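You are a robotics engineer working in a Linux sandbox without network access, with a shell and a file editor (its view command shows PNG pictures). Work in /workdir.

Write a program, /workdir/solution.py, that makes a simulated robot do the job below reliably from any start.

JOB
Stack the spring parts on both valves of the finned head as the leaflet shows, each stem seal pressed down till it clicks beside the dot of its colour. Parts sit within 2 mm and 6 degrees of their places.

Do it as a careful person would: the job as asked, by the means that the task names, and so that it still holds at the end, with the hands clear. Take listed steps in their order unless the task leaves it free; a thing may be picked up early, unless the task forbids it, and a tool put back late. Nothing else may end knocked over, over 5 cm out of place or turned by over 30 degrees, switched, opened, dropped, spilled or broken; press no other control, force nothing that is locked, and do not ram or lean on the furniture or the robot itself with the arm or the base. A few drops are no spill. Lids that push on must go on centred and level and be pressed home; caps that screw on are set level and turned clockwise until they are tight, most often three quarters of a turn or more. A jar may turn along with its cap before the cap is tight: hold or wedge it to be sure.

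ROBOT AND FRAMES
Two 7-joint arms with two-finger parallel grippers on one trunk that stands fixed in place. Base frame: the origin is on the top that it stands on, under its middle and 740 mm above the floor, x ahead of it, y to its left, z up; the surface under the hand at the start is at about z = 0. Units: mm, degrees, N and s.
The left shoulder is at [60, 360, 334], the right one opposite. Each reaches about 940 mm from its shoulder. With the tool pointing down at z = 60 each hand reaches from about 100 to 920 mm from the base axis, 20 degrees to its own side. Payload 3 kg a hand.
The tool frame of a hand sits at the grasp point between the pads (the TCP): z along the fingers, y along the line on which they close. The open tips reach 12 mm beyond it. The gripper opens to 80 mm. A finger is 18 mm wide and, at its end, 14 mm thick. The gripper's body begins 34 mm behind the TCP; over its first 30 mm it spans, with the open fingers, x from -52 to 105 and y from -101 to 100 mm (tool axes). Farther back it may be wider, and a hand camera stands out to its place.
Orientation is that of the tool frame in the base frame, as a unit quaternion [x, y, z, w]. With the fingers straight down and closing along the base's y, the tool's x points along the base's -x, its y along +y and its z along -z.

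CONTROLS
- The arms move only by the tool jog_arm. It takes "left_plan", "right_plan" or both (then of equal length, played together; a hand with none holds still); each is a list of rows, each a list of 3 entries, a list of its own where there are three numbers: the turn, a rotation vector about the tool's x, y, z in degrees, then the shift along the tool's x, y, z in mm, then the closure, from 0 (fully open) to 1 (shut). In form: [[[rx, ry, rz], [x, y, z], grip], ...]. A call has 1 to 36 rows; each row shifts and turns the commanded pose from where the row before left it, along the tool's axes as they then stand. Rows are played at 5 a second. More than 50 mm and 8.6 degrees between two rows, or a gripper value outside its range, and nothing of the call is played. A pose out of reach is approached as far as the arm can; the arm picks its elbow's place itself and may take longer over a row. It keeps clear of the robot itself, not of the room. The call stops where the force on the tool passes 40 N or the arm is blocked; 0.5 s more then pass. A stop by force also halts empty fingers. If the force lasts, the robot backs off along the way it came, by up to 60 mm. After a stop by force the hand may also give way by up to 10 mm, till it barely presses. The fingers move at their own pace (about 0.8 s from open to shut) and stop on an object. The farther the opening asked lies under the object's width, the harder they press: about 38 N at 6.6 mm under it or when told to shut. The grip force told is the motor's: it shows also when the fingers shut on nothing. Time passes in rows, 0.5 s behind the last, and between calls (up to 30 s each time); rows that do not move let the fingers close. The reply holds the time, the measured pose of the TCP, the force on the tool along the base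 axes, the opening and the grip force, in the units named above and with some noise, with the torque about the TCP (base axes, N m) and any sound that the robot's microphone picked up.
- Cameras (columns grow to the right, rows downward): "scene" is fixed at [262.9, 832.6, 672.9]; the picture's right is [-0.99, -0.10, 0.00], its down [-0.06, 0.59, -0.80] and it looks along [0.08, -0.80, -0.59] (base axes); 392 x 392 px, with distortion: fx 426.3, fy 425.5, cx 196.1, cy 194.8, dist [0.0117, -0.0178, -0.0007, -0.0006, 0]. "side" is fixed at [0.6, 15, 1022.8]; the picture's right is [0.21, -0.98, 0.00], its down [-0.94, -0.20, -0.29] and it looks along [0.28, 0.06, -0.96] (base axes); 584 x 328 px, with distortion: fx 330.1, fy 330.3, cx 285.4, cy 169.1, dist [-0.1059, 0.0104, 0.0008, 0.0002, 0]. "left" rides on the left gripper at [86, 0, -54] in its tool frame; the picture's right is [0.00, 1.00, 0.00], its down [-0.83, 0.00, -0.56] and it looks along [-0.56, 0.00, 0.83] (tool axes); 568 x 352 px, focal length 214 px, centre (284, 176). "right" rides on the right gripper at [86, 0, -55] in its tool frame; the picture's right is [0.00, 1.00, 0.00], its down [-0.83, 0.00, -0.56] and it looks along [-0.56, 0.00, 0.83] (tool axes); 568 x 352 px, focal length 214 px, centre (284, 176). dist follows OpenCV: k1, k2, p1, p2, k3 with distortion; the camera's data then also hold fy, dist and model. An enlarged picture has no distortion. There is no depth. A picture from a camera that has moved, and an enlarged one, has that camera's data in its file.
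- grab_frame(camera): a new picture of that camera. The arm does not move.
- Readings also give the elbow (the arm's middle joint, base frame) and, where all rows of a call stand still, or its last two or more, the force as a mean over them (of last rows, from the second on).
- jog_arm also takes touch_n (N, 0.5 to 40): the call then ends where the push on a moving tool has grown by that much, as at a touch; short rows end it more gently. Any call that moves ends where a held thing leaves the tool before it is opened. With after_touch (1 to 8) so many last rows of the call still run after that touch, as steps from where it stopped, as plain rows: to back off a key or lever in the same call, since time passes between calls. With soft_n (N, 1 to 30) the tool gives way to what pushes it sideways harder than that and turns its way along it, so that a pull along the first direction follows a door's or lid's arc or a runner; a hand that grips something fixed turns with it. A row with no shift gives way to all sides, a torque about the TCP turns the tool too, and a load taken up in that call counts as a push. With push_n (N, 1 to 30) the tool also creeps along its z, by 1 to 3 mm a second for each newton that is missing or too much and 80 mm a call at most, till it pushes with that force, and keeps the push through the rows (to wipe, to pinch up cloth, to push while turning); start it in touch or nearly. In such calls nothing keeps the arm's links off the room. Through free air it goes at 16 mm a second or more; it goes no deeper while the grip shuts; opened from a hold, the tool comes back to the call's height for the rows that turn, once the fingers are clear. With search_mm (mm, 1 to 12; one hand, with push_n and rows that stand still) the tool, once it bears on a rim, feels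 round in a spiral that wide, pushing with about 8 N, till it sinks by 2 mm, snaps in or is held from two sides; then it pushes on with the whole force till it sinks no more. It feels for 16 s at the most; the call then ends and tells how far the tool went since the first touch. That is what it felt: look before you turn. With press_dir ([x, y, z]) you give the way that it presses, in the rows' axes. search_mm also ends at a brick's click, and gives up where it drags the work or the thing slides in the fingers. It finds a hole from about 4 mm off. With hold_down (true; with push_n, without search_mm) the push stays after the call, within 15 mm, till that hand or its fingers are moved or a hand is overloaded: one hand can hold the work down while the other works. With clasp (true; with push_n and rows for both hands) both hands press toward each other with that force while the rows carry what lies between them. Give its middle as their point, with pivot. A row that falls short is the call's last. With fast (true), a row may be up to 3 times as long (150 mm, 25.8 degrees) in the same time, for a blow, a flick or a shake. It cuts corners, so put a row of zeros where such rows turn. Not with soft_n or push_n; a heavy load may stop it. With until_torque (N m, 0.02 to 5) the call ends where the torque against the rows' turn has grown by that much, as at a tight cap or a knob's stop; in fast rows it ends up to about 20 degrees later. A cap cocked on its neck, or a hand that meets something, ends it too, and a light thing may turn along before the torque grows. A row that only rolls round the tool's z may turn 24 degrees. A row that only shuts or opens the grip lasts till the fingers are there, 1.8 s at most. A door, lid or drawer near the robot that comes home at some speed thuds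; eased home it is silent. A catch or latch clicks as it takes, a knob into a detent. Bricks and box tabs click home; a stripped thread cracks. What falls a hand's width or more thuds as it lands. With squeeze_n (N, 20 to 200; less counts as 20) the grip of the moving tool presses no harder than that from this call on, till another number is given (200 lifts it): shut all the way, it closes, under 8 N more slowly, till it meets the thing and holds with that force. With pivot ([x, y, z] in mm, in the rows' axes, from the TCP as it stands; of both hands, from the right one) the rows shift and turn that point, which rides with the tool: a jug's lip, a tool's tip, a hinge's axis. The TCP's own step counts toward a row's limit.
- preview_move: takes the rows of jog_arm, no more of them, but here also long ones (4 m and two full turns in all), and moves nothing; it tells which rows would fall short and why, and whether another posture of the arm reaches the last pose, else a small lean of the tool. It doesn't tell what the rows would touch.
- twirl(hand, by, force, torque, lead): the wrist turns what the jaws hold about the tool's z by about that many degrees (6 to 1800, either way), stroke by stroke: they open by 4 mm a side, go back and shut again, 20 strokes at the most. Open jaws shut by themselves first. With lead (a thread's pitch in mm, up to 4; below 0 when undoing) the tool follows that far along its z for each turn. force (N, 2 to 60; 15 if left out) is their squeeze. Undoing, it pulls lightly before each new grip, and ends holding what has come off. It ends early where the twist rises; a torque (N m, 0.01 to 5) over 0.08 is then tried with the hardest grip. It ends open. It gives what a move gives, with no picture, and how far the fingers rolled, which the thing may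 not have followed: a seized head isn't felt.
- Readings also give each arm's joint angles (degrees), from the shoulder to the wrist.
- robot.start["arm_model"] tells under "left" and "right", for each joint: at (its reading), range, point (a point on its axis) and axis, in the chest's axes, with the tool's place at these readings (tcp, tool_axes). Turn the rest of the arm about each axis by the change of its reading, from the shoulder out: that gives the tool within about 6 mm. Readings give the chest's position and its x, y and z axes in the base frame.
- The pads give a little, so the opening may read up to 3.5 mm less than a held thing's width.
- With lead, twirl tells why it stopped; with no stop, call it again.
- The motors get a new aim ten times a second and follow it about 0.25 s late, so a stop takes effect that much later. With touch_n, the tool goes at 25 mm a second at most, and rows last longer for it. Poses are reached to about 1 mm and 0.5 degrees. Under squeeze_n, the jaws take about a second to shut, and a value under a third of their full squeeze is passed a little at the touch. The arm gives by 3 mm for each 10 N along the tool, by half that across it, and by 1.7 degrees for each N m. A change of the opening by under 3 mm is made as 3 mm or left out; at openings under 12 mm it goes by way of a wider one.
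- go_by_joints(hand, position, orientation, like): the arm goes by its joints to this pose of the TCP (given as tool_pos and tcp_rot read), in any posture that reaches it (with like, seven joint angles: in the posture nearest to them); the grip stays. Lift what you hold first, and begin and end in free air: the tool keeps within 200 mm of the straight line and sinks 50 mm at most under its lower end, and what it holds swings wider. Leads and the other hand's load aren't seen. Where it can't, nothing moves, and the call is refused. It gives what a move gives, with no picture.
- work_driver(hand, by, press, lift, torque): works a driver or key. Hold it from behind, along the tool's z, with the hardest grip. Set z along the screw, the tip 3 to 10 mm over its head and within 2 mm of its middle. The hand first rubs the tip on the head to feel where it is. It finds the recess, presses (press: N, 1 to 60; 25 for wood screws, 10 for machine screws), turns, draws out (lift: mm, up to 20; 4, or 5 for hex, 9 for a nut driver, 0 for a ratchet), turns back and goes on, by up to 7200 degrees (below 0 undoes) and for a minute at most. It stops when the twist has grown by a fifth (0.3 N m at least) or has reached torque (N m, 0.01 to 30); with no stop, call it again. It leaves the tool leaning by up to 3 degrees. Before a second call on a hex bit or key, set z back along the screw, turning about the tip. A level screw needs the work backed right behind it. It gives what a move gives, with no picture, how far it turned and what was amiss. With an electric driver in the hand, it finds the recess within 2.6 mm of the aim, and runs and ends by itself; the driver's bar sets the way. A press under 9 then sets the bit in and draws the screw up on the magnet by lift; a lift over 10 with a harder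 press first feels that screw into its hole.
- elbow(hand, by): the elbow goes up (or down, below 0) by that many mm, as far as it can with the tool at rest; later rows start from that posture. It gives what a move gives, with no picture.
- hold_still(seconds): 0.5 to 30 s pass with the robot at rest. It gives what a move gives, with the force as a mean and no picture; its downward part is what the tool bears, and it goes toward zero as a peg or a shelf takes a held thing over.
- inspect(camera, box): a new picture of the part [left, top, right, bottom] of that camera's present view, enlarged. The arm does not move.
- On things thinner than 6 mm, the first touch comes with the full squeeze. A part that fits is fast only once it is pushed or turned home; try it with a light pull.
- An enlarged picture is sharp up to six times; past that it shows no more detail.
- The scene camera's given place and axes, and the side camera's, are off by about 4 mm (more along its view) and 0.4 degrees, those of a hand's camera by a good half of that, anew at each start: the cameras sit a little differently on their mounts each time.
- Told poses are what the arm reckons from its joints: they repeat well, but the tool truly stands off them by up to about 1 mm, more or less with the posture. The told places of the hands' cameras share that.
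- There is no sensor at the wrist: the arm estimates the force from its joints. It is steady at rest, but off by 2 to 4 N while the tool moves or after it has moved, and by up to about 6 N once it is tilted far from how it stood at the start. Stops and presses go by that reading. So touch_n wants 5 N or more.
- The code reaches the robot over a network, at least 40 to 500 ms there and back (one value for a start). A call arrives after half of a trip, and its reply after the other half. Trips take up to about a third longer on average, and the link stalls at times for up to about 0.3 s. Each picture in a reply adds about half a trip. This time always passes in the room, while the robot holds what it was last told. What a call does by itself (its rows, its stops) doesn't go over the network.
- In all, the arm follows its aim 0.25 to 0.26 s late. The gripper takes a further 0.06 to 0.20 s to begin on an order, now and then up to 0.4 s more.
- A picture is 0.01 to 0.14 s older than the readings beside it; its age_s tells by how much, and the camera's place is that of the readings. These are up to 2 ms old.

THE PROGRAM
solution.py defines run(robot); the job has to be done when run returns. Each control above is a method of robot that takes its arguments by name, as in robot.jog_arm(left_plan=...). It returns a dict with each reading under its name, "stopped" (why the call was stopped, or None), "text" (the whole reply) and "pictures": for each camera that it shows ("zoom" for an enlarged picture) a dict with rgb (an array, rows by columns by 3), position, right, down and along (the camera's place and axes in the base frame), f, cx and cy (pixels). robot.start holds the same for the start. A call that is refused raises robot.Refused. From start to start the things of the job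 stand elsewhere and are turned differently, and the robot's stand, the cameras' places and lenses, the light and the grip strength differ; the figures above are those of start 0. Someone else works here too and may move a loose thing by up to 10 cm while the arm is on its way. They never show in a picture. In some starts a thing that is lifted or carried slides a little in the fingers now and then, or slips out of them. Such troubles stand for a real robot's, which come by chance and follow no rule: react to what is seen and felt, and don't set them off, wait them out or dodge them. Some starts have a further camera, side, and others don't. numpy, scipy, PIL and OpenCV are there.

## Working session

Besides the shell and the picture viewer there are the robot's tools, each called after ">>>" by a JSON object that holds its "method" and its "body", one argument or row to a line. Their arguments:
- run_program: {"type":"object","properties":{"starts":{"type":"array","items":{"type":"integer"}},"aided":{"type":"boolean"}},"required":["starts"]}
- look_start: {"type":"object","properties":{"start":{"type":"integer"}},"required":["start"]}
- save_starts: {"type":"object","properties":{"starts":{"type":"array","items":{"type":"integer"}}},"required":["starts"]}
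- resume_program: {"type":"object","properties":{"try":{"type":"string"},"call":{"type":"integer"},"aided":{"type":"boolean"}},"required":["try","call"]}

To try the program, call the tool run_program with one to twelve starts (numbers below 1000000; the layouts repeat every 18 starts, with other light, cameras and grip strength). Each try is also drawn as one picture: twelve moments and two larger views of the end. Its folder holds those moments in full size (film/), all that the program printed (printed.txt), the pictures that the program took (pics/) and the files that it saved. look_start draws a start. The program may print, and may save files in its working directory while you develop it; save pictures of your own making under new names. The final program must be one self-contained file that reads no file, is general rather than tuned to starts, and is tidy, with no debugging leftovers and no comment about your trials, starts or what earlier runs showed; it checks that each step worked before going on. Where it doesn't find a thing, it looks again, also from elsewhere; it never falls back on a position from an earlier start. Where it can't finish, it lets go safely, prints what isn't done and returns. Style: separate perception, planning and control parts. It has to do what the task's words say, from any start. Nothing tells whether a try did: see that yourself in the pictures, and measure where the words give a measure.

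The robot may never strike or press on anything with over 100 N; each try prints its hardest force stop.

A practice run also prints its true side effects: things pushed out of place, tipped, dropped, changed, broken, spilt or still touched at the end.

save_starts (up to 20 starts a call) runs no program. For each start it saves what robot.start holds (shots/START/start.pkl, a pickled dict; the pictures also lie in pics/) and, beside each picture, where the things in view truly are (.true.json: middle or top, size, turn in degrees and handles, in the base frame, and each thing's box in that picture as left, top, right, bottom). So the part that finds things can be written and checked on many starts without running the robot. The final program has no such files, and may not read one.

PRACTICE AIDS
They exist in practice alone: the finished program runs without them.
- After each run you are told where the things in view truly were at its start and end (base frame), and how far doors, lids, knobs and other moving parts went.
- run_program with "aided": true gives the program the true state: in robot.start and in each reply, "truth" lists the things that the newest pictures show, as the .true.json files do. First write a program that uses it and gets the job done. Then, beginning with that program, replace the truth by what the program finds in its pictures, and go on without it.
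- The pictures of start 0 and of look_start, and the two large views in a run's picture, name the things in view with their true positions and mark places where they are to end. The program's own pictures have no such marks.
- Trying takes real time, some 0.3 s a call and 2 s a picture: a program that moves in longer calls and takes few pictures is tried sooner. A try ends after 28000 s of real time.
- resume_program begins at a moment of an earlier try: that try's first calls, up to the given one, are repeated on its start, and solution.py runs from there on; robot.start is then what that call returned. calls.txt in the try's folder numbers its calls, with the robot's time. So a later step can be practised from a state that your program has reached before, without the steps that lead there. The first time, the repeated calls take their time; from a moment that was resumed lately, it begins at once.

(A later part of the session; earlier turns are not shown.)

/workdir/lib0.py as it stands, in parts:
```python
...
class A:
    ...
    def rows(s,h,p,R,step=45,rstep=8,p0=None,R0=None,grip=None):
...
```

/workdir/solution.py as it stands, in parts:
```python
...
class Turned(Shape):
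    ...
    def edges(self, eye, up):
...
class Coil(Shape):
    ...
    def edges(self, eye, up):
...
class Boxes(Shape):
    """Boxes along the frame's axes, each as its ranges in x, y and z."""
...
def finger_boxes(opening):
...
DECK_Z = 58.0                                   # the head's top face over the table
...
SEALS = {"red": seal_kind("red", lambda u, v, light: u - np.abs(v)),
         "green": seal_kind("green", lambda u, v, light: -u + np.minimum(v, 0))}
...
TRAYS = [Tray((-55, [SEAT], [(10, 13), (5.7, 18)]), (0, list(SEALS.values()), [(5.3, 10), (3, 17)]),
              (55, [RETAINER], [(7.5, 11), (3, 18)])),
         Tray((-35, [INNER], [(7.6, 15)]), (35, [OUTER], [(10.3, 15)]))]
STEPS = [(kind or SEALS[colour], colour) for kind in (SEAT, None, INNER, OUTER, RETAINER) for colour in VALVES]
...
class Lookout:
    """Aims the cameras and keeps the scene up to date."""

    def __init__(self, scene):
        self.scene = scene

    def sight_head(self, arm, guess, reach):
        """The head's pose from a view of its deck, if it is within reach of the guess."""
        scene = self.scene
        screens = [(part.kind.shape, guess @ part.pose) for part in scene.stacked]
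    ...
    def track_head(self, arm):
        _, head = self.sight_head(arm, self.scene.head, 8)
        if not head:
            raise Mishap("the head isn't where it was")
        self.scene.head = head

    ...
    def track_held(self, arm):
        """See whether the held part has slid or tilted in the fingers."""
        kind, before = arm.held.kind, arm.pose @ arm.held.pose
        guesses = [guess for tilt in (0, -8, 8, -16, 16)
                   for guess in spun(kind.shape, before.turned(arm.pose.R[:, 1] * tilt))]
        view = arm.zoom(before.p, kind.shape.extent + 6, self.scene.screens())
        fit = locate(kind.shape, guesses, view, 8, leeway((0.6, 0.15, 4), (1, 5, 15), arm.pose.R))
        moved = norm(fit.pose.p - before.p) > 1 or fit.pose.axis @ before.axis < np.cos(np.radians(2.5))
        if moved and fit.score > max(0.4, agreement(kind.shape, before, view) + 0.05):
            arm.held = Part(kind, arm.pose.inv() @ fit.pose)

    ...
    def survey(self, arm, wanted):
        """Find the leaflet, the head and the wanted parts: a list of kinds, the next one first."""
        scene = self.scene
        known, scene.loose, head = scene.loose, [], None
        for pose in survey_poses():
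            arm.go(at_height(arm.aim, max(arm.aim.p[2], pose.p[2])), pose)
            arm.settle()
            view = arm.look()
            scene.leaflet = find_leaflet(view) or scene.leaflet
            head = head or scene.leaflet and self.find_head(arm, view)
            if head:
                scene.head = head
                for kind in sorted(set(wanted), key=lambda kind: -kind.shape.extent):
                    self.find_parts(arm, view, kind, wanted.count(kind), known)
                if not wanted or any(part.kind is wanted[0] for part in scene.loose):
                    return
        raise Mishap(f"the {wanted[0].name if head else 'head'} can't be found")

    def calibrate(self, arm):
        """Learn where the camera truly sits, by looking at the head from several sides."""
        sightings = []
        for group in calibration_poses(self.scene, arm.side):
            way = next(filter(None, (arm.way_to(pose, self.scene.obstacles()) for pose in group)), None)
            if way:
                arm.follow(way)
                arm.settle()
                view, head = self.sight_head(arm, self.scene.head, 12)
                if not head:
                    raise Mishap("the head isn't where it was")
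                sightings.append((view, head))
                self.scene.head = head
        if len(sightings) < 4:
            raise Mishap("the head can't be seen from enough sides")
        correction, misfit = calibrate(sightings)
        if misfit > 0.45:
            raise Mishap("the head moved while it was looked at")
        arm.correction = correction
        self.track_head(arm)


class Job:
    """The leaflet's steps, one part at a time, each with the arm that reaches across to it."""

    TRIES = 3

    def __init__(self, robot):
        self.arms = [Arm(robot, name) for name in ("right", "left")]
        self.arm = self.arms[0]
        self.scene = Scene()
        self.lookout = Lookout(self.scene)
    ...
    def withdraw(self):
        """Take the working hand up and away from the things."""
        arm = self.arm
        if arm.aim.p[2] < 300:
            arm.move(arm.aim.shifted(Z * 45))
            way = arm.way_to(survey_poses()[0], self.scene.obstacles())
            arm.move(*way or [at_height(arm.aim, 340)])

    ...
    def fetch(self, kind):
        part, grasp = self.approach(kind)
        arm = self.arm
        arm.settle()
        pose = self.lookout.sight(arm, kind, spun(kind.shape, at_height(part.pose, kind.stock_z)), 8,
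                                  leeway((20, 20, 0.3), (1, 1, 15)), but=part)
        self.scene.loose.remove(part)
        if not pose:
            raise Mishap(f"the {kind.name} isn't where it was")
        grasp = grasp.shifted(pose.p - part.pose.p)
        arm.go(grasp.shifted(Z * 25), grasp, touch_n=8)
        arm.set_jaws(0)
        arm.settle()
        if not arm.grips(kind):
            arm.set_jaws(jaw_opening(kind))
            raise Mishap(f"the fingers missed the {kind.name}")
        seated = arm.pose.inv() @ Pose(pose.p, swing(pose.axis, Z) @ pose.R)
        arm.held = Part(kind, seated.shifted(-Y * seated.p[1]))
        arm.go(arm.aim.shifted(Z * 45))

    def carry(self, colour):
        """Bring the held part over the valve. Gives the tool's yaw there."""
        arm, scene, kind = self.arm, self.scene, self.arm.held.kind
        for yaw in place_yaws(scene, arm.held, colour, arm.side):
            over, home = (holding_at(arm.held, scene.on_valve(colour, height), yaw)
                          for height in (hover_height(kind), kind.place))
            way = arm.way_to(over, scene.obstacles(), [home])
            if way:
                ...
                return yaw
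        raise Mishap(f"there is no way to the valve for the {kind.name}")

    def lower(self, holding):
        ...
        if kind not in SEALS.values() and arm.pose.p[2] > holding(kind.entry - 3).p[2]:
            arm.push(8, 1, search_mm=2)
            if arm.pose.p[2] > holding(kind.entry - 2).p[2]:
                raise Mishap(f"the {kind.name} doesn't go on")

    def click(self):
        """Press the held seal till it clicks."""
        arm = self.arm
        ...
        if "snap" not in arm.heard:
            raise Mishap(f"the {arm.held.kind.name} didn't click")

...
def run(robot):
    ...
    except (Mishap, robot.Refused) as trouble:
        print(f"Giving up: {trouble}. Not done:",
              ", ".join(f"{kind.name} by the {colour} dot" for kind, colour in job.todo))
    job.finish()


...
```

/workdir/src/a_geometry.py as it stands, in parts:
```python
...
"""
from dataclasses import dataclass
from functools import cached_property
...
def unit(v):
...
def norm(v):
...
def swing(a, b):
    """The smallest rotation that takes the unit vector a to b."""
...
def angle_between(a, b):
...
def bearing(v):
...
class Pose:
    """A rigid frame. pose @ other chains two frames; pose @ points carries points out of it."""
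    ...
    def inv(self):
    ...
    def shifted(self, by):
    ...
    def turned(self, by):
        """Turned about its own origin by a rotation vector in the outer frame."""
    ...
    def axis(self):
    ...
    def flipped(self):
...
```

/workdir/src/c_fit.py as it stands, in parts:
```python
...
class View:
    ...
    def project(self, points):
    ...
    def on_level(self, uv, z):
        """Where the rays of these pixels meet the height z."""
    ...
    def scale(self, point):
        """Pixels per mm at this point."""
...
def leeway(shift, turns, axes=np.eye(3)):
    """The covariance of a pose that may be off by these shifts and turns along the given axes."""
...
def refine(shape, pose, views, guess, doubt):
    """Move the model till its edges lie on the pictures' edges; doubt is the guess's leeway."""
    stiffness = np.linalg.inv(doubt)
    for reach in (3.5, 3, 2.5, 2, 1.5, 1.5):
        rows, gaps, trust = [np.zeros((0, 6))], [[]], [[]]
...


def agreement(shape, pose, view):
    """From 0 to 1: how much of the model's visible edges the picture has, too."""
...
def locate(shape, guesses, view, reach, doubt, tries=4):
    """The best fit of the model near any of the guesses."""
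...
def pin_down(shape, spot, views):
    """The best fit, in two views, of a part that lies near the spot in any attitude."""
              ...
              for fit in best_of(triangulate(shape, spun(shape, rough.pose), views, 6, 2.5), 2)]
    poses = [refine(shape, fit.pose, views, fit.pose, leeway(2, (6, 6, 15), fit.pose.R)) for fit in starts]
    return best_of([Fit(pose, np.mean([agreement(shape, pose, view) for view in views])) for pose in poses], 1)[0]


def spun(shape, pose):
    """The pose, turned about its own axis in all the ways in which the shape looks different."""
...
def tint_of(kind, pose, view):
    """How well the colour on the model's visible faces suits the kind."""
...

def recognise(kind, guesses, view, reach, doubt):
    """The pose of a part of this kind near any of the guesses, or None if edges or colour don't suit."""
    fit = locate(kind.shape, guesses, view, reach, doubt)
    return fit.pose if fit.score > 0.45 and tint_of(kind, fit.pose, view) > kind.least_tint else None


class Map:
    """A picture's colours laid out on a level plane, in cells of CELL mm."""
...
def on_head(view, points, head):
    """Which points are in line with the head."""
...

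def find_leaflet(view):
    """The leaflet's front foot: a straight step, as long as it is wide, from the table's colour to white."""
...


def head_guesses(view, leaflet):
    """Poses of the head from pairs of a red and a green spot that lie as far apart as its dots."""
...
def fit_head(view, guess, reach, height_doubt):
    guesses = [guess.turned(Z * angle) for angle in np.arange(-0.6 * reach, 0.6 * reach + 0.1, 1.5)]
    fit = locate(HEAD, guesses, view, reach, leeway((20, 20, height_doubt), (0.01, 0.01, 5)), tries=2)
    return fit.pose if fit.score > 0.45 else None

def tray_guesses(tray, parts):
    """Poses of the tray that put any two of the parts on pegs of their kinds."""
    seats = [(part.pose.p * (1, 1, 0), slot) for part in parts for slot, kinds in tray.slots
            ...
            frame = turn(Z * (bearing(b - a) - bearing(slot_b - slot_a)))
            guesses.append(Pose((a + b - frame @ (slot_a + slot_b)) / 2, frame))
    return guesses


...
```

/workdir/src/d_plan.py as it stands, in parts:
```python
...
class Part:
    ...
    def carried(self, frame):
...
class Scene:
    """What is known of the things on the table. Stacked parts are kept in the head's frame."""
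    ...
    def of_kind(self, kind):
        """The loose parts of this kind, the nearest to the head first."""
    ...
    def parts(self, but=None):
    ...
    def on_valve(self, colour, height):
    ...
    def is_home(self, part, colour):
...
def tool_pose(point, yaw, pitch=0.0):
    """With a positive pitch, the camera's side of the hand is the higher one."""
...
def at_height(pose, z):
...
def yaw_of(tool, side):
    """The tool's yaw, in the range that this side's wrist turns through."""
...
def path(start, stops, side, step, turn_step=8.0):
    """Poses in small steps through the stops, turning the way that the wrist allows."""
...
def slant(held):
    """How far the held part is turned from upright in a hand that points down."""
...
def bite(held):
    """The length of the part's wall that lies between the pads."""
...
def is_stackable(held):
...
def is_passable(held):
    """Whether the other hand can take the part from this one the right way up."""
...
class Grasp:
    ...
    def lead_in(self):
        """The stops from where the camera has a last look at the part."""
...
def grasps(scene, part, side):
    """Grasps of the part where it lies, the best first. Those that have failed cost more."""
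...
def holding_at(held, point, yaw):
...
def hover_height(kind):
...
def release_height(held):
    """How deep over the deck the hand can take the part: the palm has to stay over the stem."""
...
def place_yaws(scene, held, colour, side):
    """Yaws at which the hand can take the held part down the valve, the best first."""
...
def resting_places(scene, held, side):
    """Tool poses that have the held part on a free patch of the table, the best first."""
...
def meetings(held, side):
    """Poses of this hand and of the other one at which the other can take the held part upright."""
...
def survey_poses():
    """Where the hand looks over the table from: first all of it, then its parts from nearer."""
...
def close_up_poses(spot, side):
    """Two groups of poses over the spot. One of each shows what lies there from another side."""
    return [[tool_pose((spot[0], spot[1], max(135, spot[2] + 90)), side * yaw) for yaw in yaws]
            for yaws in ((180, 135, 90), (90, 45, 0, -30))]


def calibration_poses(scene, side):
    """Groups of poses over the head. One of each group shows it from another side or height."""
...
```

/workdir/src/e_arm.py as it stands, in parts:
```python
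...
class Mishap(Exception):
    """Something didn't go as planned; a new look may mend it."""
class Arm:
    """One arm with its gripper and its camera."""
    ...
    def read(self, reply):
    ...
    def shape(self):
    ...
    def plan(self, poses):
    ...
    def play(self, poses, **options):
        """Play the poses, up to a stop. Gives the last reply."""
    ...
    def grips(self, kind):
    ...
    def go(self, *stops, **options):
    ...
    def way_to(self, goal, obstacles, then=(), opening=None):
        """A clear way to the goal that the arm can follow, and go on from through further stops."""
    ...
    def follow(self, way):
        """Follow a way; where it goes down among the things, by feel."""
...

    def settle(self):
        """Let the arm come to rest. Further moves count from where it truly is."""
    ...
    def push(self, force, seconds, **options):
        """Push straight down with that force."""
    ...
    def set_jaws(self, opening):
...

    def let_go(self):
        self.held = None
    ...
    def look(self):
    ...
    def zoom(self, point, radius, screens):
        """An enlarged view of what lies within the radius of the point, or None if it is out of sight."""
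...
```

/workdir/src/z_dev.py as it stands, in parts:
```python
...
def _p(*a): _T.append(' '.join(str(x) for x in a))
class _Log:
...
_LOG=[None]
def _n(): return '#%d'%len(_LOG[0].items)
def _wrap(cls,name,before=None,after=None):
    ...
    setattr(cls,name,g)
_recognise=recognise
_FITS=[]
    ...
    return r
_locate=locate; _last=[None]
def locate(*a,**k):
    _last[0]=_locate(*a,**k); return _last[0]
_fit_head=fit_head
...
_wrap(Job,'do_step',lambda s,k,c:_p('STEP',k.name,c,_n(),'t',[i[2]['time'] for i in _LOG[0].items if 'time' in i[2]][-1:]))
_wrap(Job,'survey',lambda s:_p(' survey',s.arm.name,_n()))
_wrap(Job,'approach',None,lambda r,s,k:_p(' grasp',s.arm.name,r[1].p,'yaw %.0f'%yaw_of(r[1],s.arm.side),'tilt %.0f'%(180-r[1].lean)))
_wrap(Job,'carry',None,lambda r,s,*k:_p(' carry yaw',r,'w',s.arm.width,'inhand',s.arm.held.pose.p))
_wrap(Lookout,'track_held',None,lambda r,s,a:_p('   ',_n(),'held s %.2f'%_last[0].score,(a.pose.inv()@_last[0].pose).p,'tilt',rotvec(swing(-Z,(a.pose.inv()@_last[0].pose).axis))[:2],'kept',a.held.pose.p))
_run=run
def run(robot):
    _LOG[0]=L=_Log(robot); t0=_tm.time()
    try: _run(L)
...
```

```bash
cd /workdir && python - <<'EOF'
p='src/c_fit.py'; s=open(p).read()
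s=s.replace('''    """Move the model till its edges lie on the pictures' edges; doubt is the guess's leeway."""
    stiffness = np.linalg.inv(doubt)
''','''    """Move the model till its edges lie on the pictures' edges.

    Doubt is the guess's leeway; the model may also spin about its own axis.
    """
    stiffness = np.linalg.inv(doubt + leeway(0, (0, 0, 15), guess.R))
''')
s=s.replace("leeway(2, (6, 6, 15), fit.pose.R)","leeway(2, 6)")
s=s.replace("leeway((20, 20, height_doubt), (0.01, 0.01, 5))","leeway((20, 20, height_doubt), 0.01)")
s=s.replace('''def recognise(kind, guesses, view, reach, doubt):
    """The pose of a part of this kind near any of the guesses, or None if edges or colour don't suit."""
    fit = locate(kind.shape, guesses, view, reach, doubt)
    return fit.pose if fit.score > 0.45 and tint_of(kind, fit.pose, view) > kind.least_tint else None
''','''def recognised(kind, fit, views, least):
    """The fit's pose, or None if its edges or its colour don't suit a part of this kind."""
    tint = max(tint_of(kind, fit.pose, view) for view in views)
    return fit.pose if fit.score > least and tint > kind.least_tint else None


def settled(shape, pose):
    """The pose, but right end up if both ends are alike, and level if it is nearly so."""
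    if shape.reversible and pose.lean > 90:
        pose = pose.flipped()
    level = Z * np.sign(pose.axis[2])
    return Pose(pose.p, swing(pose.axis, level) @ pose.R) if angle_between(pose.axis, level) < 5 else pose
''')
s=s.replace('''def find_leaflet(view):''','''def likely_spots(view, kind, head, leaflet, known):
    """Where the colours hint at a part of this kind, on the table or on the head, other than the known ones."""
    spots, _ = Map(view, kind.stock_z).spots(kind.tint, kind.shape.radius, leaflet, 9)
    raised = view.on_level(view.project(spots), DECK_Z + kind.shape.height / 2)
    spots = np.where(on_head(view, spots, head)[:, None], raised, spots)
    return [spot for spot in spots if all(norm(np.cross(place - spot, unit(spot - view.camera.p))) > kind.shape.radius
                                          for place in known)]


def find_leaflet(view):''')
s=s.replace('''def tray_guesses(tray, parts):
    """Poses of the tray that put any two of the parts on pegs of their kinds."""''','''def tray_guesses(tray, parts):
    """Poses of the tray that have parts on pegs of their kinds; first those that have the most."""''')
s=s.replace('''            guesses.append(Pose((a + b - frame @ (slot_a + slot_b)) / 2, frame))
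    return guesses
''','''            guesses.append(Pose((a + b - frame @ (slot_a + slot_b)) / 2, frame))
    return sorted(guesses, key=lambda pose: sum(min(norm(pose @ slot - place), 5) for place, slot in seats))
''')
open(p,'w').write(s)

p='src/e_arm.py'; s=open(p).read()
s=s.replace('''    def settle(self):''','''    def travel(self, goal, obstacles, then=(), opening=None):
        """Go to the goal and come to rest there, if there is a way. Tells whether there was."""
        way = self.way_to(goal, obstacles, then, opening)
        if way:
            self.opening = opening or self.opening
            self.follow(way)
            self.settle()
        return bool(way)

    def settle(self):''')
s=s.replace('''    def let_go(self):''','''    def grip(self, part):
        """Shut the fingers on the part; they centre it and square it between them."""
        opening = self.opening
        self.set_jaws(0)
        self.settle()
        if not self.grips(part.kind):
            self.set_jaws(opening)
            raise Mishap(f"the fingers missed the {part.kind.name}")
        pose = self.pose.inv() @ part.pose
        self.held = Part(part.kind, Pose(pose.p * (1, 0, 1), swing(pose.axis, unit(pose.axis * (1, 0, 1))) @ pose.R))

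    def feel_way(self, *stops):
        """Go gently through the stops; a touch just short of the last one will do."""
        self.move(*stops, touch_n=8)
        if norm(self.pose.p - stops[-1].p) > 3:
            raise Mishap(f"the {self.name} hand met something")

    def let_go(self):''')
open(p,'w').write(s)
EOF
cat > src/f_job.py <<'EOF'


class Lookout:
    """Aims the cameras and keeps the scene up to date."""

    def __init__(self, scene):
        self.scene = scene

    def sight_head(self, arm, guess, reach):
        """A view of the head's deck, and the head's pose if it is within reach of the guess."""
        screens = [(part.kind.shape, guess @ part.pose) for part in self.scene.stacked]
        if arm.held:
            screens.append((arm.held.kind.shape, arm.pose @ arm.held.pose))
        view = arm.zoom(guess.p, 58 + reach / 2, screens)
        if arm.correction:
            return view, view and fit_head(view, at_height(guess, DECK_Z), reach, 0.3)
        return view, view and fit_head(view, guess, reach, 3.0)

    def track_head(self, arm, reach=8):
        view, head = self.sight_head(arm, self.scene.head, reach)
        if not head:
            raise Mishap("the head isn't where it was")
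        self.scene.head = head
        return view, head

    def sight(self, arm, kind, guesses, reach, doubt, screens, least=0.45):
        """The pose of a part of this kind near the guesses, or None."""
        places = np.array([guess.p for guess in guesses])
        view = arm.zoom(places.mean(0), kind.shape.extent + reach + norm(np.ptp(places, axis=0)) / 2, screens)
        return view and recognised(kind, locate(kind.shape, guesses, view, reach, doubt), [view], least)

    def sight_again(self, arm, part):
        """The pose of a loose part, if it is still about where it was."""
        pose = self.sight(arm, part.kind, spun(part.kind.shape, part.pose), 8, leeway((20, 20, 0.3), 1),
                          self.scene.screens(but=part), 0.35)
        return pose and Pose(pose.p, part.pose.R)

    def sight_offered(self, arm, giver):
        """The pose of the part that the other hand holds out, or None."""
        part = giver.held.carried(giver.pose)
        return self.sight(arm, part.kind, spun(part.kind.shape, part.pose), 6, leeway(1.5, 3),
                          [(Boxes(finger_boxes(giver.width)), giver.pose)], 0.3)

    def sight_on_valve(self, arm, kind, colour):
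        """The pose of a part of this kind on the valve, in its place or somewhat higher, or None."""
        guesses = [pose for rise in (0, 6, 12)
                   for pose in spun(kind.shape, Pose(self.scene.on_valve(colour, kind.place + rise)))]
        return self.sight(arm, kind, guesses, 4, leeway((0.2, 0.2, 4), 3), self.scene.screens())

    def track_held(self, arm):
        """See whether the held part has slid or tilted in the fingers."""
        kind, before = arm.held.kind, arm.pose @ arm.held.pose
        guesses = [guess for tilt in (0, -8, 8, -16, 16)
                   for guess in spun(kind.shape, before.turned(arm.pose.R[:, 1] * tilt))]
        view = arm.zoom(before.p, kind.shape.extent + 6, self.scene.screens())
        fit = locate(kind.shape, guesses, view, 8, leeway((0.6, 0.15, 4), (1, 5, 1), arm.pose.R))
        moved = norm(fit.pose.p - before.p) > 1 or angle_between(fit.pose.axis, before.axis) > 2.5
        if moved and fit.score > max(0.4, agreement(kind.shape, before, view) + 0.05):
            arm.held = Part(kind, arm.pose.inv() @ fit.pose)

    def find_head(self, arm, view):
        heads = (self.sight_head(arm, guess, 12)[1] for guess in head_guesses(view, self.scene.leaflet)[:4])
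        return next(filter(None, heads), None)

    def spots(self, view, kind):
        scene = self.scene
        known = [part.pose.p for part in scene.parts() if part.kind is kind]
        return likely_spots(view, kind, scene.head, scene.leaflet, known)

    def find_stock(self, arm, view, kind, count):
        """Look for parts of this kind that stand on their pegs, till the scene has count of them."""
        scene = self.scene
        for spot in self.spots(view, kind)[:7]:
            free = all(norm((part.pose.p - spot)[:2]) > part.kind.shape.radius for part in scene.loose)
            if free and spot[2] < DECK_Z and len(scene.of_kind(kind)) < count:
                pose = self.sight(arm, kind, spun(kind.shape, Pose(spot)), 12, leeway((20, 20, 0.3), 1), scene.screens())
                if pose:
                    scene.loose.append(Part(kind, at_height(settled(kind.shape, pose), kind.stock_z)))

    def find_trays(self, arm):
        scene = self.scene
        for tray in TRAYS:
            for guess in tray_guesses(tray, scene.loose)[:1] + [scene.trays.get(tray)] * (tray in scene.trays):
                view = arm.zoom(guess.p, 115, scene.screens())
                fit = view and locate(tray, [guess], view, 5, leeway((5, 5, 0.01), 0.01))
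                if fit and fit.score > 0.25:
                    scene.trays[tray] = fit.pose
                    break

    def examine(self, arm, kind, spot):
        """Look for a part of this kind near the spot, however it lies, from near and from two sides."""
        scene, views, yaws = self.scene, [], []
        for pose in close_up_poses(spot, arm.side):
            yaw = yaw_of(pose, arm.side)
            if len(views) < 2 and all(abs(yaw - other) > 80 for other in yaws) and arm.travel(pose, scene.obstacles()):
                views.append(arm.zoom(spot, kind.shape.extent + 22, scene.screens()))
                yaws.append(yaw)
        pose = len(views) == 2 and recognised(kind, pin_down(kind.shape, spot, views), views, 0.38)
        if pose and all(norm(part.pose.p - pose.p) > kind.shape.radius for part in scene.parts() if part.kind is kind):
            scene.loose.append(Part(kind, settled(kind.shape, pose)))

    def survey(self, arm, wanted):
        """Find the leaflet, the head and the wanted parts: a list of kinds, the next one first."""
        scene, head, examined = self.scene, None, []

        def missing(kind):
            return len(scene.of_kind(kind)) < wanted.count(kind)

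        for pose in survey_poses():
            if not arm.travel(pose, scene.obstacles()):
                continue
            view = arm.look()
            scene.leaflet = find_leaflet(view) or scene.leaflet
            head = head or scene.leaflet and self.find_head(arm, view)
            if not head:
                continue
            scene.head = head
            if not wanted:
                return
            for kind in sorted(set(wanted) - set(scene.handled), key=lambda kind: -kind.shape.extent):
                self.find_stock(arm, view, kind, wanted.count(kind))
            self.find_trays(arm)
            kind = wanted[0]
            if kind in scene.handled and not arm.held:
                for spot in [scene.handled[kind]] + self.spots(view, kind)[:3]:
                    if missing(kind) and all(norm(spot - other) > 12 for other in examined):
                        examined.append(spot)
                        self.examine(arm, kind, spot)
            if arm.held or not missing(kind):
                return
        if not head or not scene.of_kind(wanted[0]):
            raise Mishap(f"the {wanted[0].name if head else 'head'} can't be found")

    def calibrate(self, arm):
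        """Learn where the camera truly sits, by looking at the head from several sides."""
        sightings = []
        for group in calibration_poses(self.scene, arm.side):
            if any(arm.travel(pose, self.scene.obstacles()) for pose in group):
                sightings.append(self.track_head(arm, 12))
        if len(sightings) < 4:
            raise Mishap("the head can't be seen from enough sides")
        correction, misfit = calibrate(sightings)
        if misfit > 0.45:
            raise Mishap("the head moved while it was looked at")
        arm.correction = correction


class Job:
    """The leaflet's steps, one part at a time, each with the arm that reaches across to it."""

    MOVES, MISHAPS = 40, 7                      # the most that one step may take

    def __init__(self, robot):
        self.robot = robot
        self.arms = [Arm(robot, name) for name in ("left", "right")]
        self.arm = self.arms[0]                 # the working one; the other is parked
        self.scene = Scene()
        self.lookout = Lookout(self.scene)
        self.todo = list(STEPS)
        self.surveyed = self.clicked = False

    @property
    def other(self):
        return self.arms[self.arm is self.arms[0]]

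    def do(self):
        for arm in self.arms:
            arm.move(at_height(arm.aim, 420))
        self.park(self.other)
        while self.todo:
            self.do_step(*self.todo[0])
            self.todo.pop(0)

    def do_step(self, kind, colour):
        """Make one move after another till a part of this kind is seen in its place on that valve."""
        self.scene.tried, self.clicked, mishaps = [], False, 0
        for _ in range(self.MOVES):
            try:
                self.advance(kind, colour)
            except (Mishap, self.robot.Refused) as mishap:
                print(f"Looking again: {mishap}")
                self.surveyed, mishaps = False, mishaps + 1
            if self.tick_off(kind, colour):
                return
            if mishaps > self.MISHAPS:
                break
        raise Mishap(f"the {kind.name} can't be brought home")

    def advance(self, kind, colour):
        held = self.arm.held
        if not all(arm.correction for arm in self.arms):
            self.calibrate()
        elif not self.surveyed:
            self.survey()
        elif not held:
            self.fetch(kind)
        elif is_stackable(held):
            self.stack(colour)
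        elif is_passable(held):
            self.hand_over()
        else:
            self.set_down()

    def tick_off(self, kind, colour):
        """Tells whether a part of this kind is home on that valve, and notes it as stacked."""
        scene = self.scene
        for part in scene.of_kind(kind):
            if scene.is_home(part, colour) and (self.clicked or kind not in SEALS.values()):
                scene.loose.remove(part)
                scene.stacked.append(part.carried(scene.head.inv()))
                return True
        return False

    def withdraw(self):
        """Take the working hand up and away from the things."""
        arm = self.arm
        if arm.aim.p[2] < DECK_Z + 100:
            arm.move(arm.aim.shifted(Z * 55))
        if not arm.travel(survey_poses()[0], self.scene.obstacles()):
            arm.move(at_height(arm.aim, 340))

    def park(self, arm):
        arm.move(tool_pose((480, -400 * arm.side, 500), 0))

    def change_arms(self):
        self.withdraw()
        self.park(self.arm)
        self.arm = self.other

    def calibrate(self):
        if self.arm.correction:
            self.change_arms()
        self.withdraw()
        self.lookout.survey(self.arm, [])
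        self.lookout.calibrate(self.arm)

    def survey(self):
        self.withdraw()
        self.lookout.survey(self.arm, [kind for kind, _ in self.todo[bool(self.arm.held):]])
        self.surveyed = True

    def approach(self, kind):
        """Bring a hand over a part of this kind. Gives the part and the grasp."""
        scene = self.scene
        for part in scene.of_kind(kind):
            for arm in sorted(self.arms, key=lambda arm: -arm.side * part.pose.p[1] - 100 * (arm is self.arm)):
                for grasp in grasps(scene, part, arm.side):
                    if arm is not self.arm:
                        self.change_arms()
                        self.survey()
                    if arm.travel(grasp.lead_in[0], scene.obstacles(), grasp.lead_in[1:], grasp.opening):
                        return part, grasp
        scene.loose = []
        raise Mishap(f"no hand can get at a {kind.name}")

    def fetch(self, kind):
        part, grasp = self.approach(kind)
        arm, scene = self.arm, self.scene
        pose = self.lookout.sight_again(arm, part)
        scene.handled[kind] = part.pose.p
        scene.loose = [other for other in scene.loose if pose and other is not part]
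        if not pose:
            raise Mishap(f"the {kind.name} isn't where it was")
        stops = [stop.shifted(pose.p - part.pose.p) for stop in grasp.lead_in[1:]]
        scene.tried.append(stops[-1])
        arm.feel_way(*stops)
        arm.grip(grasp.held.carried(stops[-1]))
        arm.go(arm.aim.shifted(Z * 55))

    def set_down(self):
        """Leave the held part on the table, where it can be taken in a better way."""
        arm, scene = self.arm, self.scene
        for tool in resting_places(scene, arm.held, arm.side):
            if arm.travel(tool.shifted(Z * 25), scene.obstacles(), [tool]):
                arm.move(tool.shifted(-Z), touch_n=7)
                scene.handled[arm.held.kind] = arm.pose @ arm.held.pose.p
                arm.let_go()
                self.surveyed = False
                return
        raise Mishap(f"there is no room to set the {arm.held.kind.name} down")

    def hand_over(self):
        """Let the other hand take the held part the right way up."""
        giver, taker, kind = self.arm, self.other, self.arm.held.kind
        obstacles, opening = self.scene.obstacles(), 2 * kind.shape.radius + 12
        try:
            for give, take in meetings(giver.held, giver.side):
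                if giver.travel(give, obstacles) and taker.travel(take.shifted(-50 * take.axis), obstacles, [take], opening):
                    break
            else:
                raise Mishap("the hands can't meet")
            pose = self.lookout.sight_offered(taker, giver)
            if not pose:
                raise Mishap(f"the {kind.name} can't be seen in the {giver.name} hand")
            take = take.shifted(pose.p - giver.pose @ giver.held.pose.p)
            taker.feel_way(take.shifted(-25 * take.axis), take)
            taker.grip(Part(kind, pose))
            giver.let_go()
            self.arm = taker
        finally:
            idle = self.other
            idle.move(idle.aim.shifted(-70 * idle.aim.axis))
            self.park(idle)

    def carry(self, colour):
        """Bring the held part over the valve. Gives the tool's yaw there."""
        arm, scene, kind = self.arm, self.scene, self.arm.held.kind
        for yaw in place_yaws(scene, arm.held, colour, arm.side):
            over, home = (holding_at(arm.held, scene.on_valve(colour, height), yaw)
                          for height in (hover_height(kind), release_height(arm.held)))
            if arm.travel(over, scene.obstacles(), [home]):
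                return yaw
        raise Mishap(f"there is no way to the valve for the {kind.name}")

    def lower(self, holding):
        """Take the held part down the valve by feel. holding(height) is the tool's pose on the way."""
        arm, kind = self.arm, self.arm.held.kind
        arm.go(holding(hover_height(kind)), holding(kind.entry + 4), touch_n=7)
        arm.settle()
        arm.go(holding(kind.entry + 3))
        goal = holding(release_height(arm.held))
        for _ in range(2):
            if arm.move(goal, touch_n=14) or arm.pose.p[2] < goal.p[2] + kind.drop:
                return
        if kind not in SEALS.values() and arm.pose.p[2] > holding(kind.entry - 3).p[2]:
            arm.push(8, 1, search_mm=2)
            if arm.pose.p[2] > holding(kind.entry - 2).p[2]:
                raise Mishap(f"the {kind.name} doesn't go on")

    def click(self):
        """Press the held seal till it clicks."""
        arm = self.arm
        for force, options in ((25, {}), (30, {}), (30, {"search_mm": 2})):
            if "snap" not in arm.heard:
                arm.push(force, 2.4, **options)
        self.clicked = "snap" in arm.heard
        if not self.clicked:
            raise Mishap(f"the {arm.held.kind.name} didn't click")

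    def stack(self, colour):
        arm, scene, kind = self.arm, self.scene, self.arm.held.kind
        yaw = self.carry(colour)
        self.lookout.track_held(arm)
        self.lookout.track_head(arm)
        scene.handled[kind] = scene.on_valve(colour, kind.place)
        arm.heard = ""
        self.lower(lambda height: holding_at(arm.held, scene.on_valve(colour, height), yaw))
        if kind in SEALS.values():
            self.click()
        arm.let_go()
        arm.go(at_height(arm.aim, DECK_Z + 100))
        arm.settle()
        self.lookout.track_head(arm)
        pose = self.lookout.sight_on_valve(arm, kind, colour)
        if not pose or not scene.is_home(Part(kind, pose), colour):
            raise Mishap(f"the {kind.name} isn't seen in its place")
        scene.loose.append(Part(kind, pose))

    def finish(self):
        """Leave nothing in the fingers, and take the hand away."""
        for move in [self.withdraw, self.set_down] * bool(self.arm.held) + [self.withdraw]:
            with suppress(Mishap, self.robot.Refused):
                move()


def run(robot):
    job = Job(robot)
    try:
        job.do()
    except (Mishap, robot.Refused) as trouble:
        print(f"Giving up: {trouble}. Not done:",
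              ", ".join(f"{kind.name} by the {colour} dot" for kind, colour in job.todo))
    job.finish()
EOF
python - <<'EOF'
p='/workdir/src/d_plan.py'; s=open(p).read()
s=s.replace('''    """Two groups of poses over the spot. One of each shows what lies there from another side."""
    return [[tool_pose((spot[0], spot[1], max(135, spot[2] + 90)), side * yaw) for yaw in yaws]
            for yaws in ((180, 135, 90), (90, 45, 0, -30))]
''','''    """Poses over the spot that show what lies there from several sides."""
    return [tool_pose((spot[0], spot[1], max(135, spot[2] + 90)), side * yaw) for yaw in (180, 135, 90, 45, 0, -30, 210)]
''')
open(p,'w').write(s)
p='/workdir/src/a_geometry.py'; s=open(p).read()
s=s.replace("from dataclasses import","from contextlib import suppress\nfrom dataclasses import")
open(p,'w').write(s)

p='/workdir/src/z_dev.py'; s=open(p).read()
a=s.index('_recognise=recognise'); b=s.index('_locate=locate')
s=s[:a]+'''_recognised=recognised
_FITS=[]
def recognised(kind,f,views,least):
    r=_recognised(kind,f,views,least); view=views[-1]
    _FITS.append((len(_LOG[0].items),kind.name,f.pose.p,f.pose.R,view.camera.p,view.camera.R))
    _p('  ',_n(),'fit' if len(views)==1 else 'PIN',kind.name,'OK' if r else 'no','s %.2f t %.2f'%(f.score,max(tint_of(kind,f.pose,v) for v in views)),f.pose.p,'lean %.1f'%f.pose.lean,'px %.1f'%view.scale(f.pose.p))
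    return r
'''+s[b:]
s=s.replace('''    _last[0]=_locate(*a,**k); return _last[0]''','''    f=_last[0]=_locate(*a,**k)
    if isinstance(a[0],Tray): _p('  ',_n(),'tray s %.2f'%f.score,f.pose.p,'%.1f'%bearing(f.pose.R[:,0]),'d',f.pose.p-a[1][0].p)
    return f''')
a=s.index("_wrap(Job,'survey'"); b=s.index("_wrap(Job,'carry'")
s=s[:a]+'''_wrap(Lookout,'survey',lambda s,a,w:_p(' survey',a.name,_n()))
_wrap(Lookout,'examine',lambda s,a,k,sp:_p(' examine',k.name,sp,_n()))
def _h(h): return 'inhand %s slant %.0f bite %.1f'%(h.pose.p,slant(h),bite(h))
_wrap(Job,'approach',None,lambda r,s,k:_p(' grasp',_n(),s.arm.name,r[1].tool.p,'yaw %.0f'%yaw_of(r[1].tool,s.arm.side),'tilt %.0f'%(180-r[1].tool.lean),'open %.0f'%(r[1].opening-2*k.shape.radius),_h(r[1].held)))
_wrap(Job,'hand_over',lambda s:_p(' HANDOVER',_n(),_h(s.arm.held)),lambda r,s:_p(' handed',_n(),_h(s.arm.held)))
_wrap(Job,'set_down',lambda s:_p(' SETDOWN',_n(),_h(s.arm.held)),lambda r,s:_p(' set',_n(),s.arm.pose.p,'tilt %.0f'%(180-s.arm.pose.lean)))
'''+s[b:]
s=s.replace("_run=run\n",'''_INJECT=float(open('/workdir/inject.txt').read()) if False else __INJECT__
_rng=[None]
_follow=Arm.follow; _carry=Job.carry; _incarry=[False]
def _carry2(s,c):
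    _incarry[0]=True
    try: return _carry(s,c)
    finally: _incarry[0]=False
Job.carry=_carry2
def _follow2(arm,way):
    rng=_rng[0]
    if _incarry[0] and arm.held and rng.random()<_INJECT*0.5**_drops.get(_step[0],0):
        _drops[_step[0]]=_drops.get(_step[0],0)+1
        poses=path(arm.aim,way,arm.side,25)[:36]
        k=int(rng.integers(1,5)) if rng.random()<.6 else int(rng.integers(1,max(len(poses),2)))
        k=min(k,len(poses)-1)
        pl=arm.plan(poses[:k+4]); rows=list(pl.values())[0]; arm.opening=2*arm.held.kind.shape.radius+12
        for r in rows[k:]: r[2]=1-arm.opening/80
        arm.read(arm.robot.jog_arm(**pl)); arm.aim=arm.pose; _p(' INJECTED DROP',_n(),k,len(poses),poses[k].p)
        arm.play([arm.aim])
    _follow(arm,way)
Arm.follow=_follow2
_drops={}; _step=[None]
_wrap(Job,'do_step',lambda s,k,c:_step.__setitem__(0,(k.name,c)))
_run=run
''').replace("float(open('/workdir/inject.txt').read()) if False else ","")
s=s.replace("_LOG[0]=L=_Log(robot); t0=_tm.time()","_LOG[0]=L=_Log(robot); t0=_tm.time(); _rng[0]=np.random.default_rng(int(robot.start['pictures']['right']['rgb'].sum())%100000)")
open(p,'w').write(s)
EOF
cat > mk.sh <<'EOF'
#!/bin/sh
# mk.sh final | mk.sh [chance of an injected drop per carry]
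cd /workdir
if [ "$1" = final ]; then cat src/[a-y]_*.py > solution.py; else cat src/[a-z]_*.py | sed "s/__INJECT__/${1:-0}/" > solution.py; fi
python -c "import solution" && wc -l solution.py
EOF
./mk.sh; python -m pyflakes solution.py 2>&1 | head
```

```text
1735 solution.py
python3.13: No module named pyflakes
```

```bash
cd /workdir && python - <<'EOF'
p='src/f_job.py'; s=open(p).read()
s=s.replace('''                for grasp in grasps(scene, part, arm.side):
                    if arm is not self.arm:
                        self.change_arms()
                        self.survey()
                    if arm.travel''','''                if arm is not self.arm and grasps(scene, part, arm.side):
                    self.change_arms()
                    self.survey()
                for grasp in grasps(scene, part, arm.side) if arm is self.arm else []:
                    if arm.travel''')
s=s.replace('''        """See whether the held part has slid or tilted in the fingers."""''','''        """Note where the held part is now. Tells whether it has slid or tilted in the fingers."""''')
s=s.replace('''        if moved and fit.score > max(0.4, agreement(kind.shape, before, view) + 0.05):
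            arm.held = Part(kind, arm.pose.inv() @ fit.pose)
''','''        moved = moved and fit.score > max(0.4, agreement(kind.shape, before, view) + 0.05)
        if moved:
            arm.held = Part(kind, arm.pose.inv() @ fit.pose)
        return moved
''')
s=s.replace('''        self.lookout.track_held(arm)
        self.lookout.track_head(arm)
''','''        self.lookout.track_head(arm)
        if self.lookout.track_held(arm):
            return
''')
open(p,'w').write(s)
EOF
./mk.sh
```

```text
1738 solution.py
```

>>> {"method": "run_program", "body": {
  "starts": [0,2,5]
}}

```text
start 0: the program ran to its end; ended at 383 s after 293 calls; force stops 0; side effects: none; picture: runs/022_start0/film.png
truly, at the start (base frame, mm): finned head middle [193.0, 26.0, 54.0], turned 162.0 degrees; spring seat middle [222.0, 205.0, 16.0], turned -90.0 degrees; inner spring middle [229.0, -141.0, 23.0], turned -98.0 degrees; outer spring middle [220.0, -210.0, 25.0], turned -98.0 degrees; spring retainer middle [222.0, 315.0, 16.0], turned -90.0 degrees; spring seat middle [278.0, 205.0, 16.0], turned -90.0 degrees; inner spring middle [285.0, -149.0, 23.0], turned -98.0 degrees; outer spring middle [275.0, -218.0, 25.0], turned -98.0 degrees; spring retainer middle [278.0, 315.0, 16.0], turned -90.0 degrees; green stem seal middle [222.0, 260.0, 11.0], turned -90.0 degrees; red stem seal middle [278.0, 260.0, 11.0], turned -90.0 degrees; spring leaflet middle [516.0, 94.0, 133.0], turned -73.0 degrees; seal tray middle [250.0, 260.0, 9.0], turned -90.0 degrees
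truly, at the end (base frame, mm): finned head middle [193.0, 26.0, 54.0], turned 162.0 degrees; spring seat middle [165.0, 35.0, 61.0], turned -107.0 degrees; inner spring middle [229.0, -141.0, 23.0], turned -98.0 degrees; outer spring middle [220.0, -210.0, 25.0], turned -98.0 degrees; spring retainer middle [222.0, 315.0, 16.0], turned -90.0 degrees; spring seat middle [419.0, -240.0, 3.0], turned 44.0 degrees; inner spring middle [285.0, -149.0, 23.0], turned -98.0 degrees; outer spring middle [275.0, -218.0, 25.0], turned -98.0 degrees; spring retainer middle [278.0, 315.0, 16.0], turned -90.0 degrees; green stem seal middle [222.0, 260.0, 11.0], turned -90.0 degrees; red stem seal middle [278.0, 260.0, 11.0], turned -90.0 degrees; spring leaflet middle [516.0, 94.0, 133.0], turned -73.0 degrees; spring tray middle [252.0, -180.0, 8.0], turned -98.0 degrees; seal tray middle [250.0, 260.0, 9.0], turned -90.0 degrees
Looking again: the spring seat isn't seen in its place
Looking again: the spring seat can't be seen in the right hand
Looking again: the spring seat can't be seen in the right hand
Looking again: the spring seat can't be seen in the right hand
Looking again: the spring seat can't be seen in the right hand
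Looking again: the spring seat can't be seen in the right hand
Looking again: the spring seat can't be seen in the right hand
Looking again: the spring seat can't be seen in the right hand
Giving up: the spring seat can't be brought home. Not done: spring seat by the green dot, red stem seal by the red dot, green stem seal by the green dot, inner spring by the red dot, inner spring by the green dot, outer spring by the red dot, outer spring by the green dot, spring retainer by the red dot, spring retainer by the green dot

start 2: the program ran to its end; ended at 438 s after 348 calls; force stops 0; side effects: none; picture: runs/022_start2/film.png
truly, at the start (base frame, mm): finned head middle [314.0, 0.0, 54.0], turned -151.0 degrees; spring seat middle [272.0, 155.0, 16.0], turned -90.0 degrees; inner spring middle [270.0, -237.0, 23.0], turned -80.0 degrees; outer spring middle [282.0, -306.0, 25.0], turned -80.0 degrees; spring retainer middle [272.0, 265.0, 16.0], turned -90.0 degrees; spring seat middle [328.0, 155.0, 16.0], turned -90.0 degrees; inner spring middle [325.0, -227.0, 23.0], turned -80.0 degrees; outer spring middle [337.0, -296.0, 25.0], turned -80.0 degrees; spring retainer middle [328.0, 265.0, 16.0], turned -90.0 degrees; green stem seal middle [272.0, 210.0, 11.0], turned -90.0 degrees; red stem seal middle [328.0, 210.0, 11.0], turned -90.0 degrees; spring leaflet middle [548.0, -49.0, 133.0], turned -88.0 degrees; spring tray middle [304.0, -267.0, 8.0], turned -80.0 degrees; seal tray middle [300.0, 210.0, 9.0], turned -90.0 degrees
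truly, at the end (base frame, mm): finned head middle [314.0, 0.0, 54.0], turned -151.0 degrees; spring seat middle [339.0, 14.0, 61.0], turned -74.0 degrees; inner spring middle [339.0, 14.0, 81.0], turned -46.0 degrees; outer spring middle [340.0, 14.0, 81.0], turned -125.0 degrees; spring retainer middle [339.0, 14.0, 99.0], turned -90.0 degrees; spring seat middle [288.0, -13.0, 61.0], turned -75.0 degrees; inner spring middle [288.0, -14.0, 81.0], turned -95.0 degrees; outer spring middle [288.0, -13.0, 81.0], turned -80.0 degrees; spring retainer middle [288.0, -14.0, 99.0], turned -90.0 degrees; green stem seal middle [339.0, 14.0, 71.0], turned -77.0 degrees; red stem seal middle [288.0, -14.0, 71.0], turned -76.0 degrees; spring leaflet middle [548.0, -49.0, 133.0], turned -88.0 degrees; seal tray middle [300.0, 210.0, 9.0], turned -90.0 degrees; spring tray middle [304.0, -266.0, 8.0], turned -80.0 degrees

start 5: the program ran to its end; ended at 696 s after 449 calls; force stops 0; side effects: none; picture: runs/022_start5/film.png
truly, at the start (base frame, mm): finned head middle [310.0, 2.0, 54.0], turned 107.0 degrees; spring seat middle [272.0, 155.0, 16.0], turned -90.0 degrees; inner spring middle [247.0, -188.0, 23.0], turned -87.0 degrees; outer spring middle [251.0, -258.0, 25.0], turned -87.0 degrees; spring retainer middle [272.0, 265.0, 16.0], turned -90.0 degrees; spring seat middle [328.0, 155.0, 16.0], turned -90.0 degrees; inner spring middle [303.0, -185.0, 23.0], turned -87.0 degrees; outer spring middle [307.0, -255.0, 25.0], turned -87.0 degrees; spring retainer middle [328.0, 265.0, 16.0], turned -90.0 degrees; green stem seal middle [272.0, 210.0, 11.0], turned -90.0 degrees; red stem seal middle [328.0, 210.0, 11.0], turned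 -90.0 degrees; spring leaflet middle [565.0, -86.0, 133.0], turned -92.0 degrees; seal tray middle [300.0, 210.0, 9.0], turned -90.0 degrees; spring tray middle [277.0, -222.0, 8.0], turned -87.0 degrees
truly, at the end (base frame, mm): finned head middle [310.0, 2.0, 54.0], turned 107.0 degrees; spring seat middle [319.0, -26.0, 61.0], turned -45.0 degrees; inner spring middle [319.0, -26.0, 81.0], turned -89.0 degrees; outer spring middle [319.0, -27.0, 81.0], turned -75.0 degrees; spring retainer middle [319.0, -26.0, 99.0], turned -17.0 degrees; spring seat middle [302.0, 29.0, 61.0], turned -150.0 degrees; inner spring middle [302.0, 30.0, 81.0], turned -88.0 degrees; outer spring middle [302.0, 30.0, 81.0], turned -118.0 degrees; spring retainer middle [302.0, 30.0, 99.0], turned -90.0 degrees; green stem seal middle [319.0, -26.0, 71.0], turned -92.0 degrees; spring leaflet middle [565.0, -86.0, 133.0], turned -92.0 degrees; seal tray middle [299.0, 209.0, 9.0], turned -90.0 degrees; spring tray middle [277.0, -222.0, 8.0], turned -87.0 degrees
Looking again: the spring seat slipped out of the fingers
Looking again: the outer spring slipped out of the fingers
Looking again: the spring retainer slipped out of the fingers
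```

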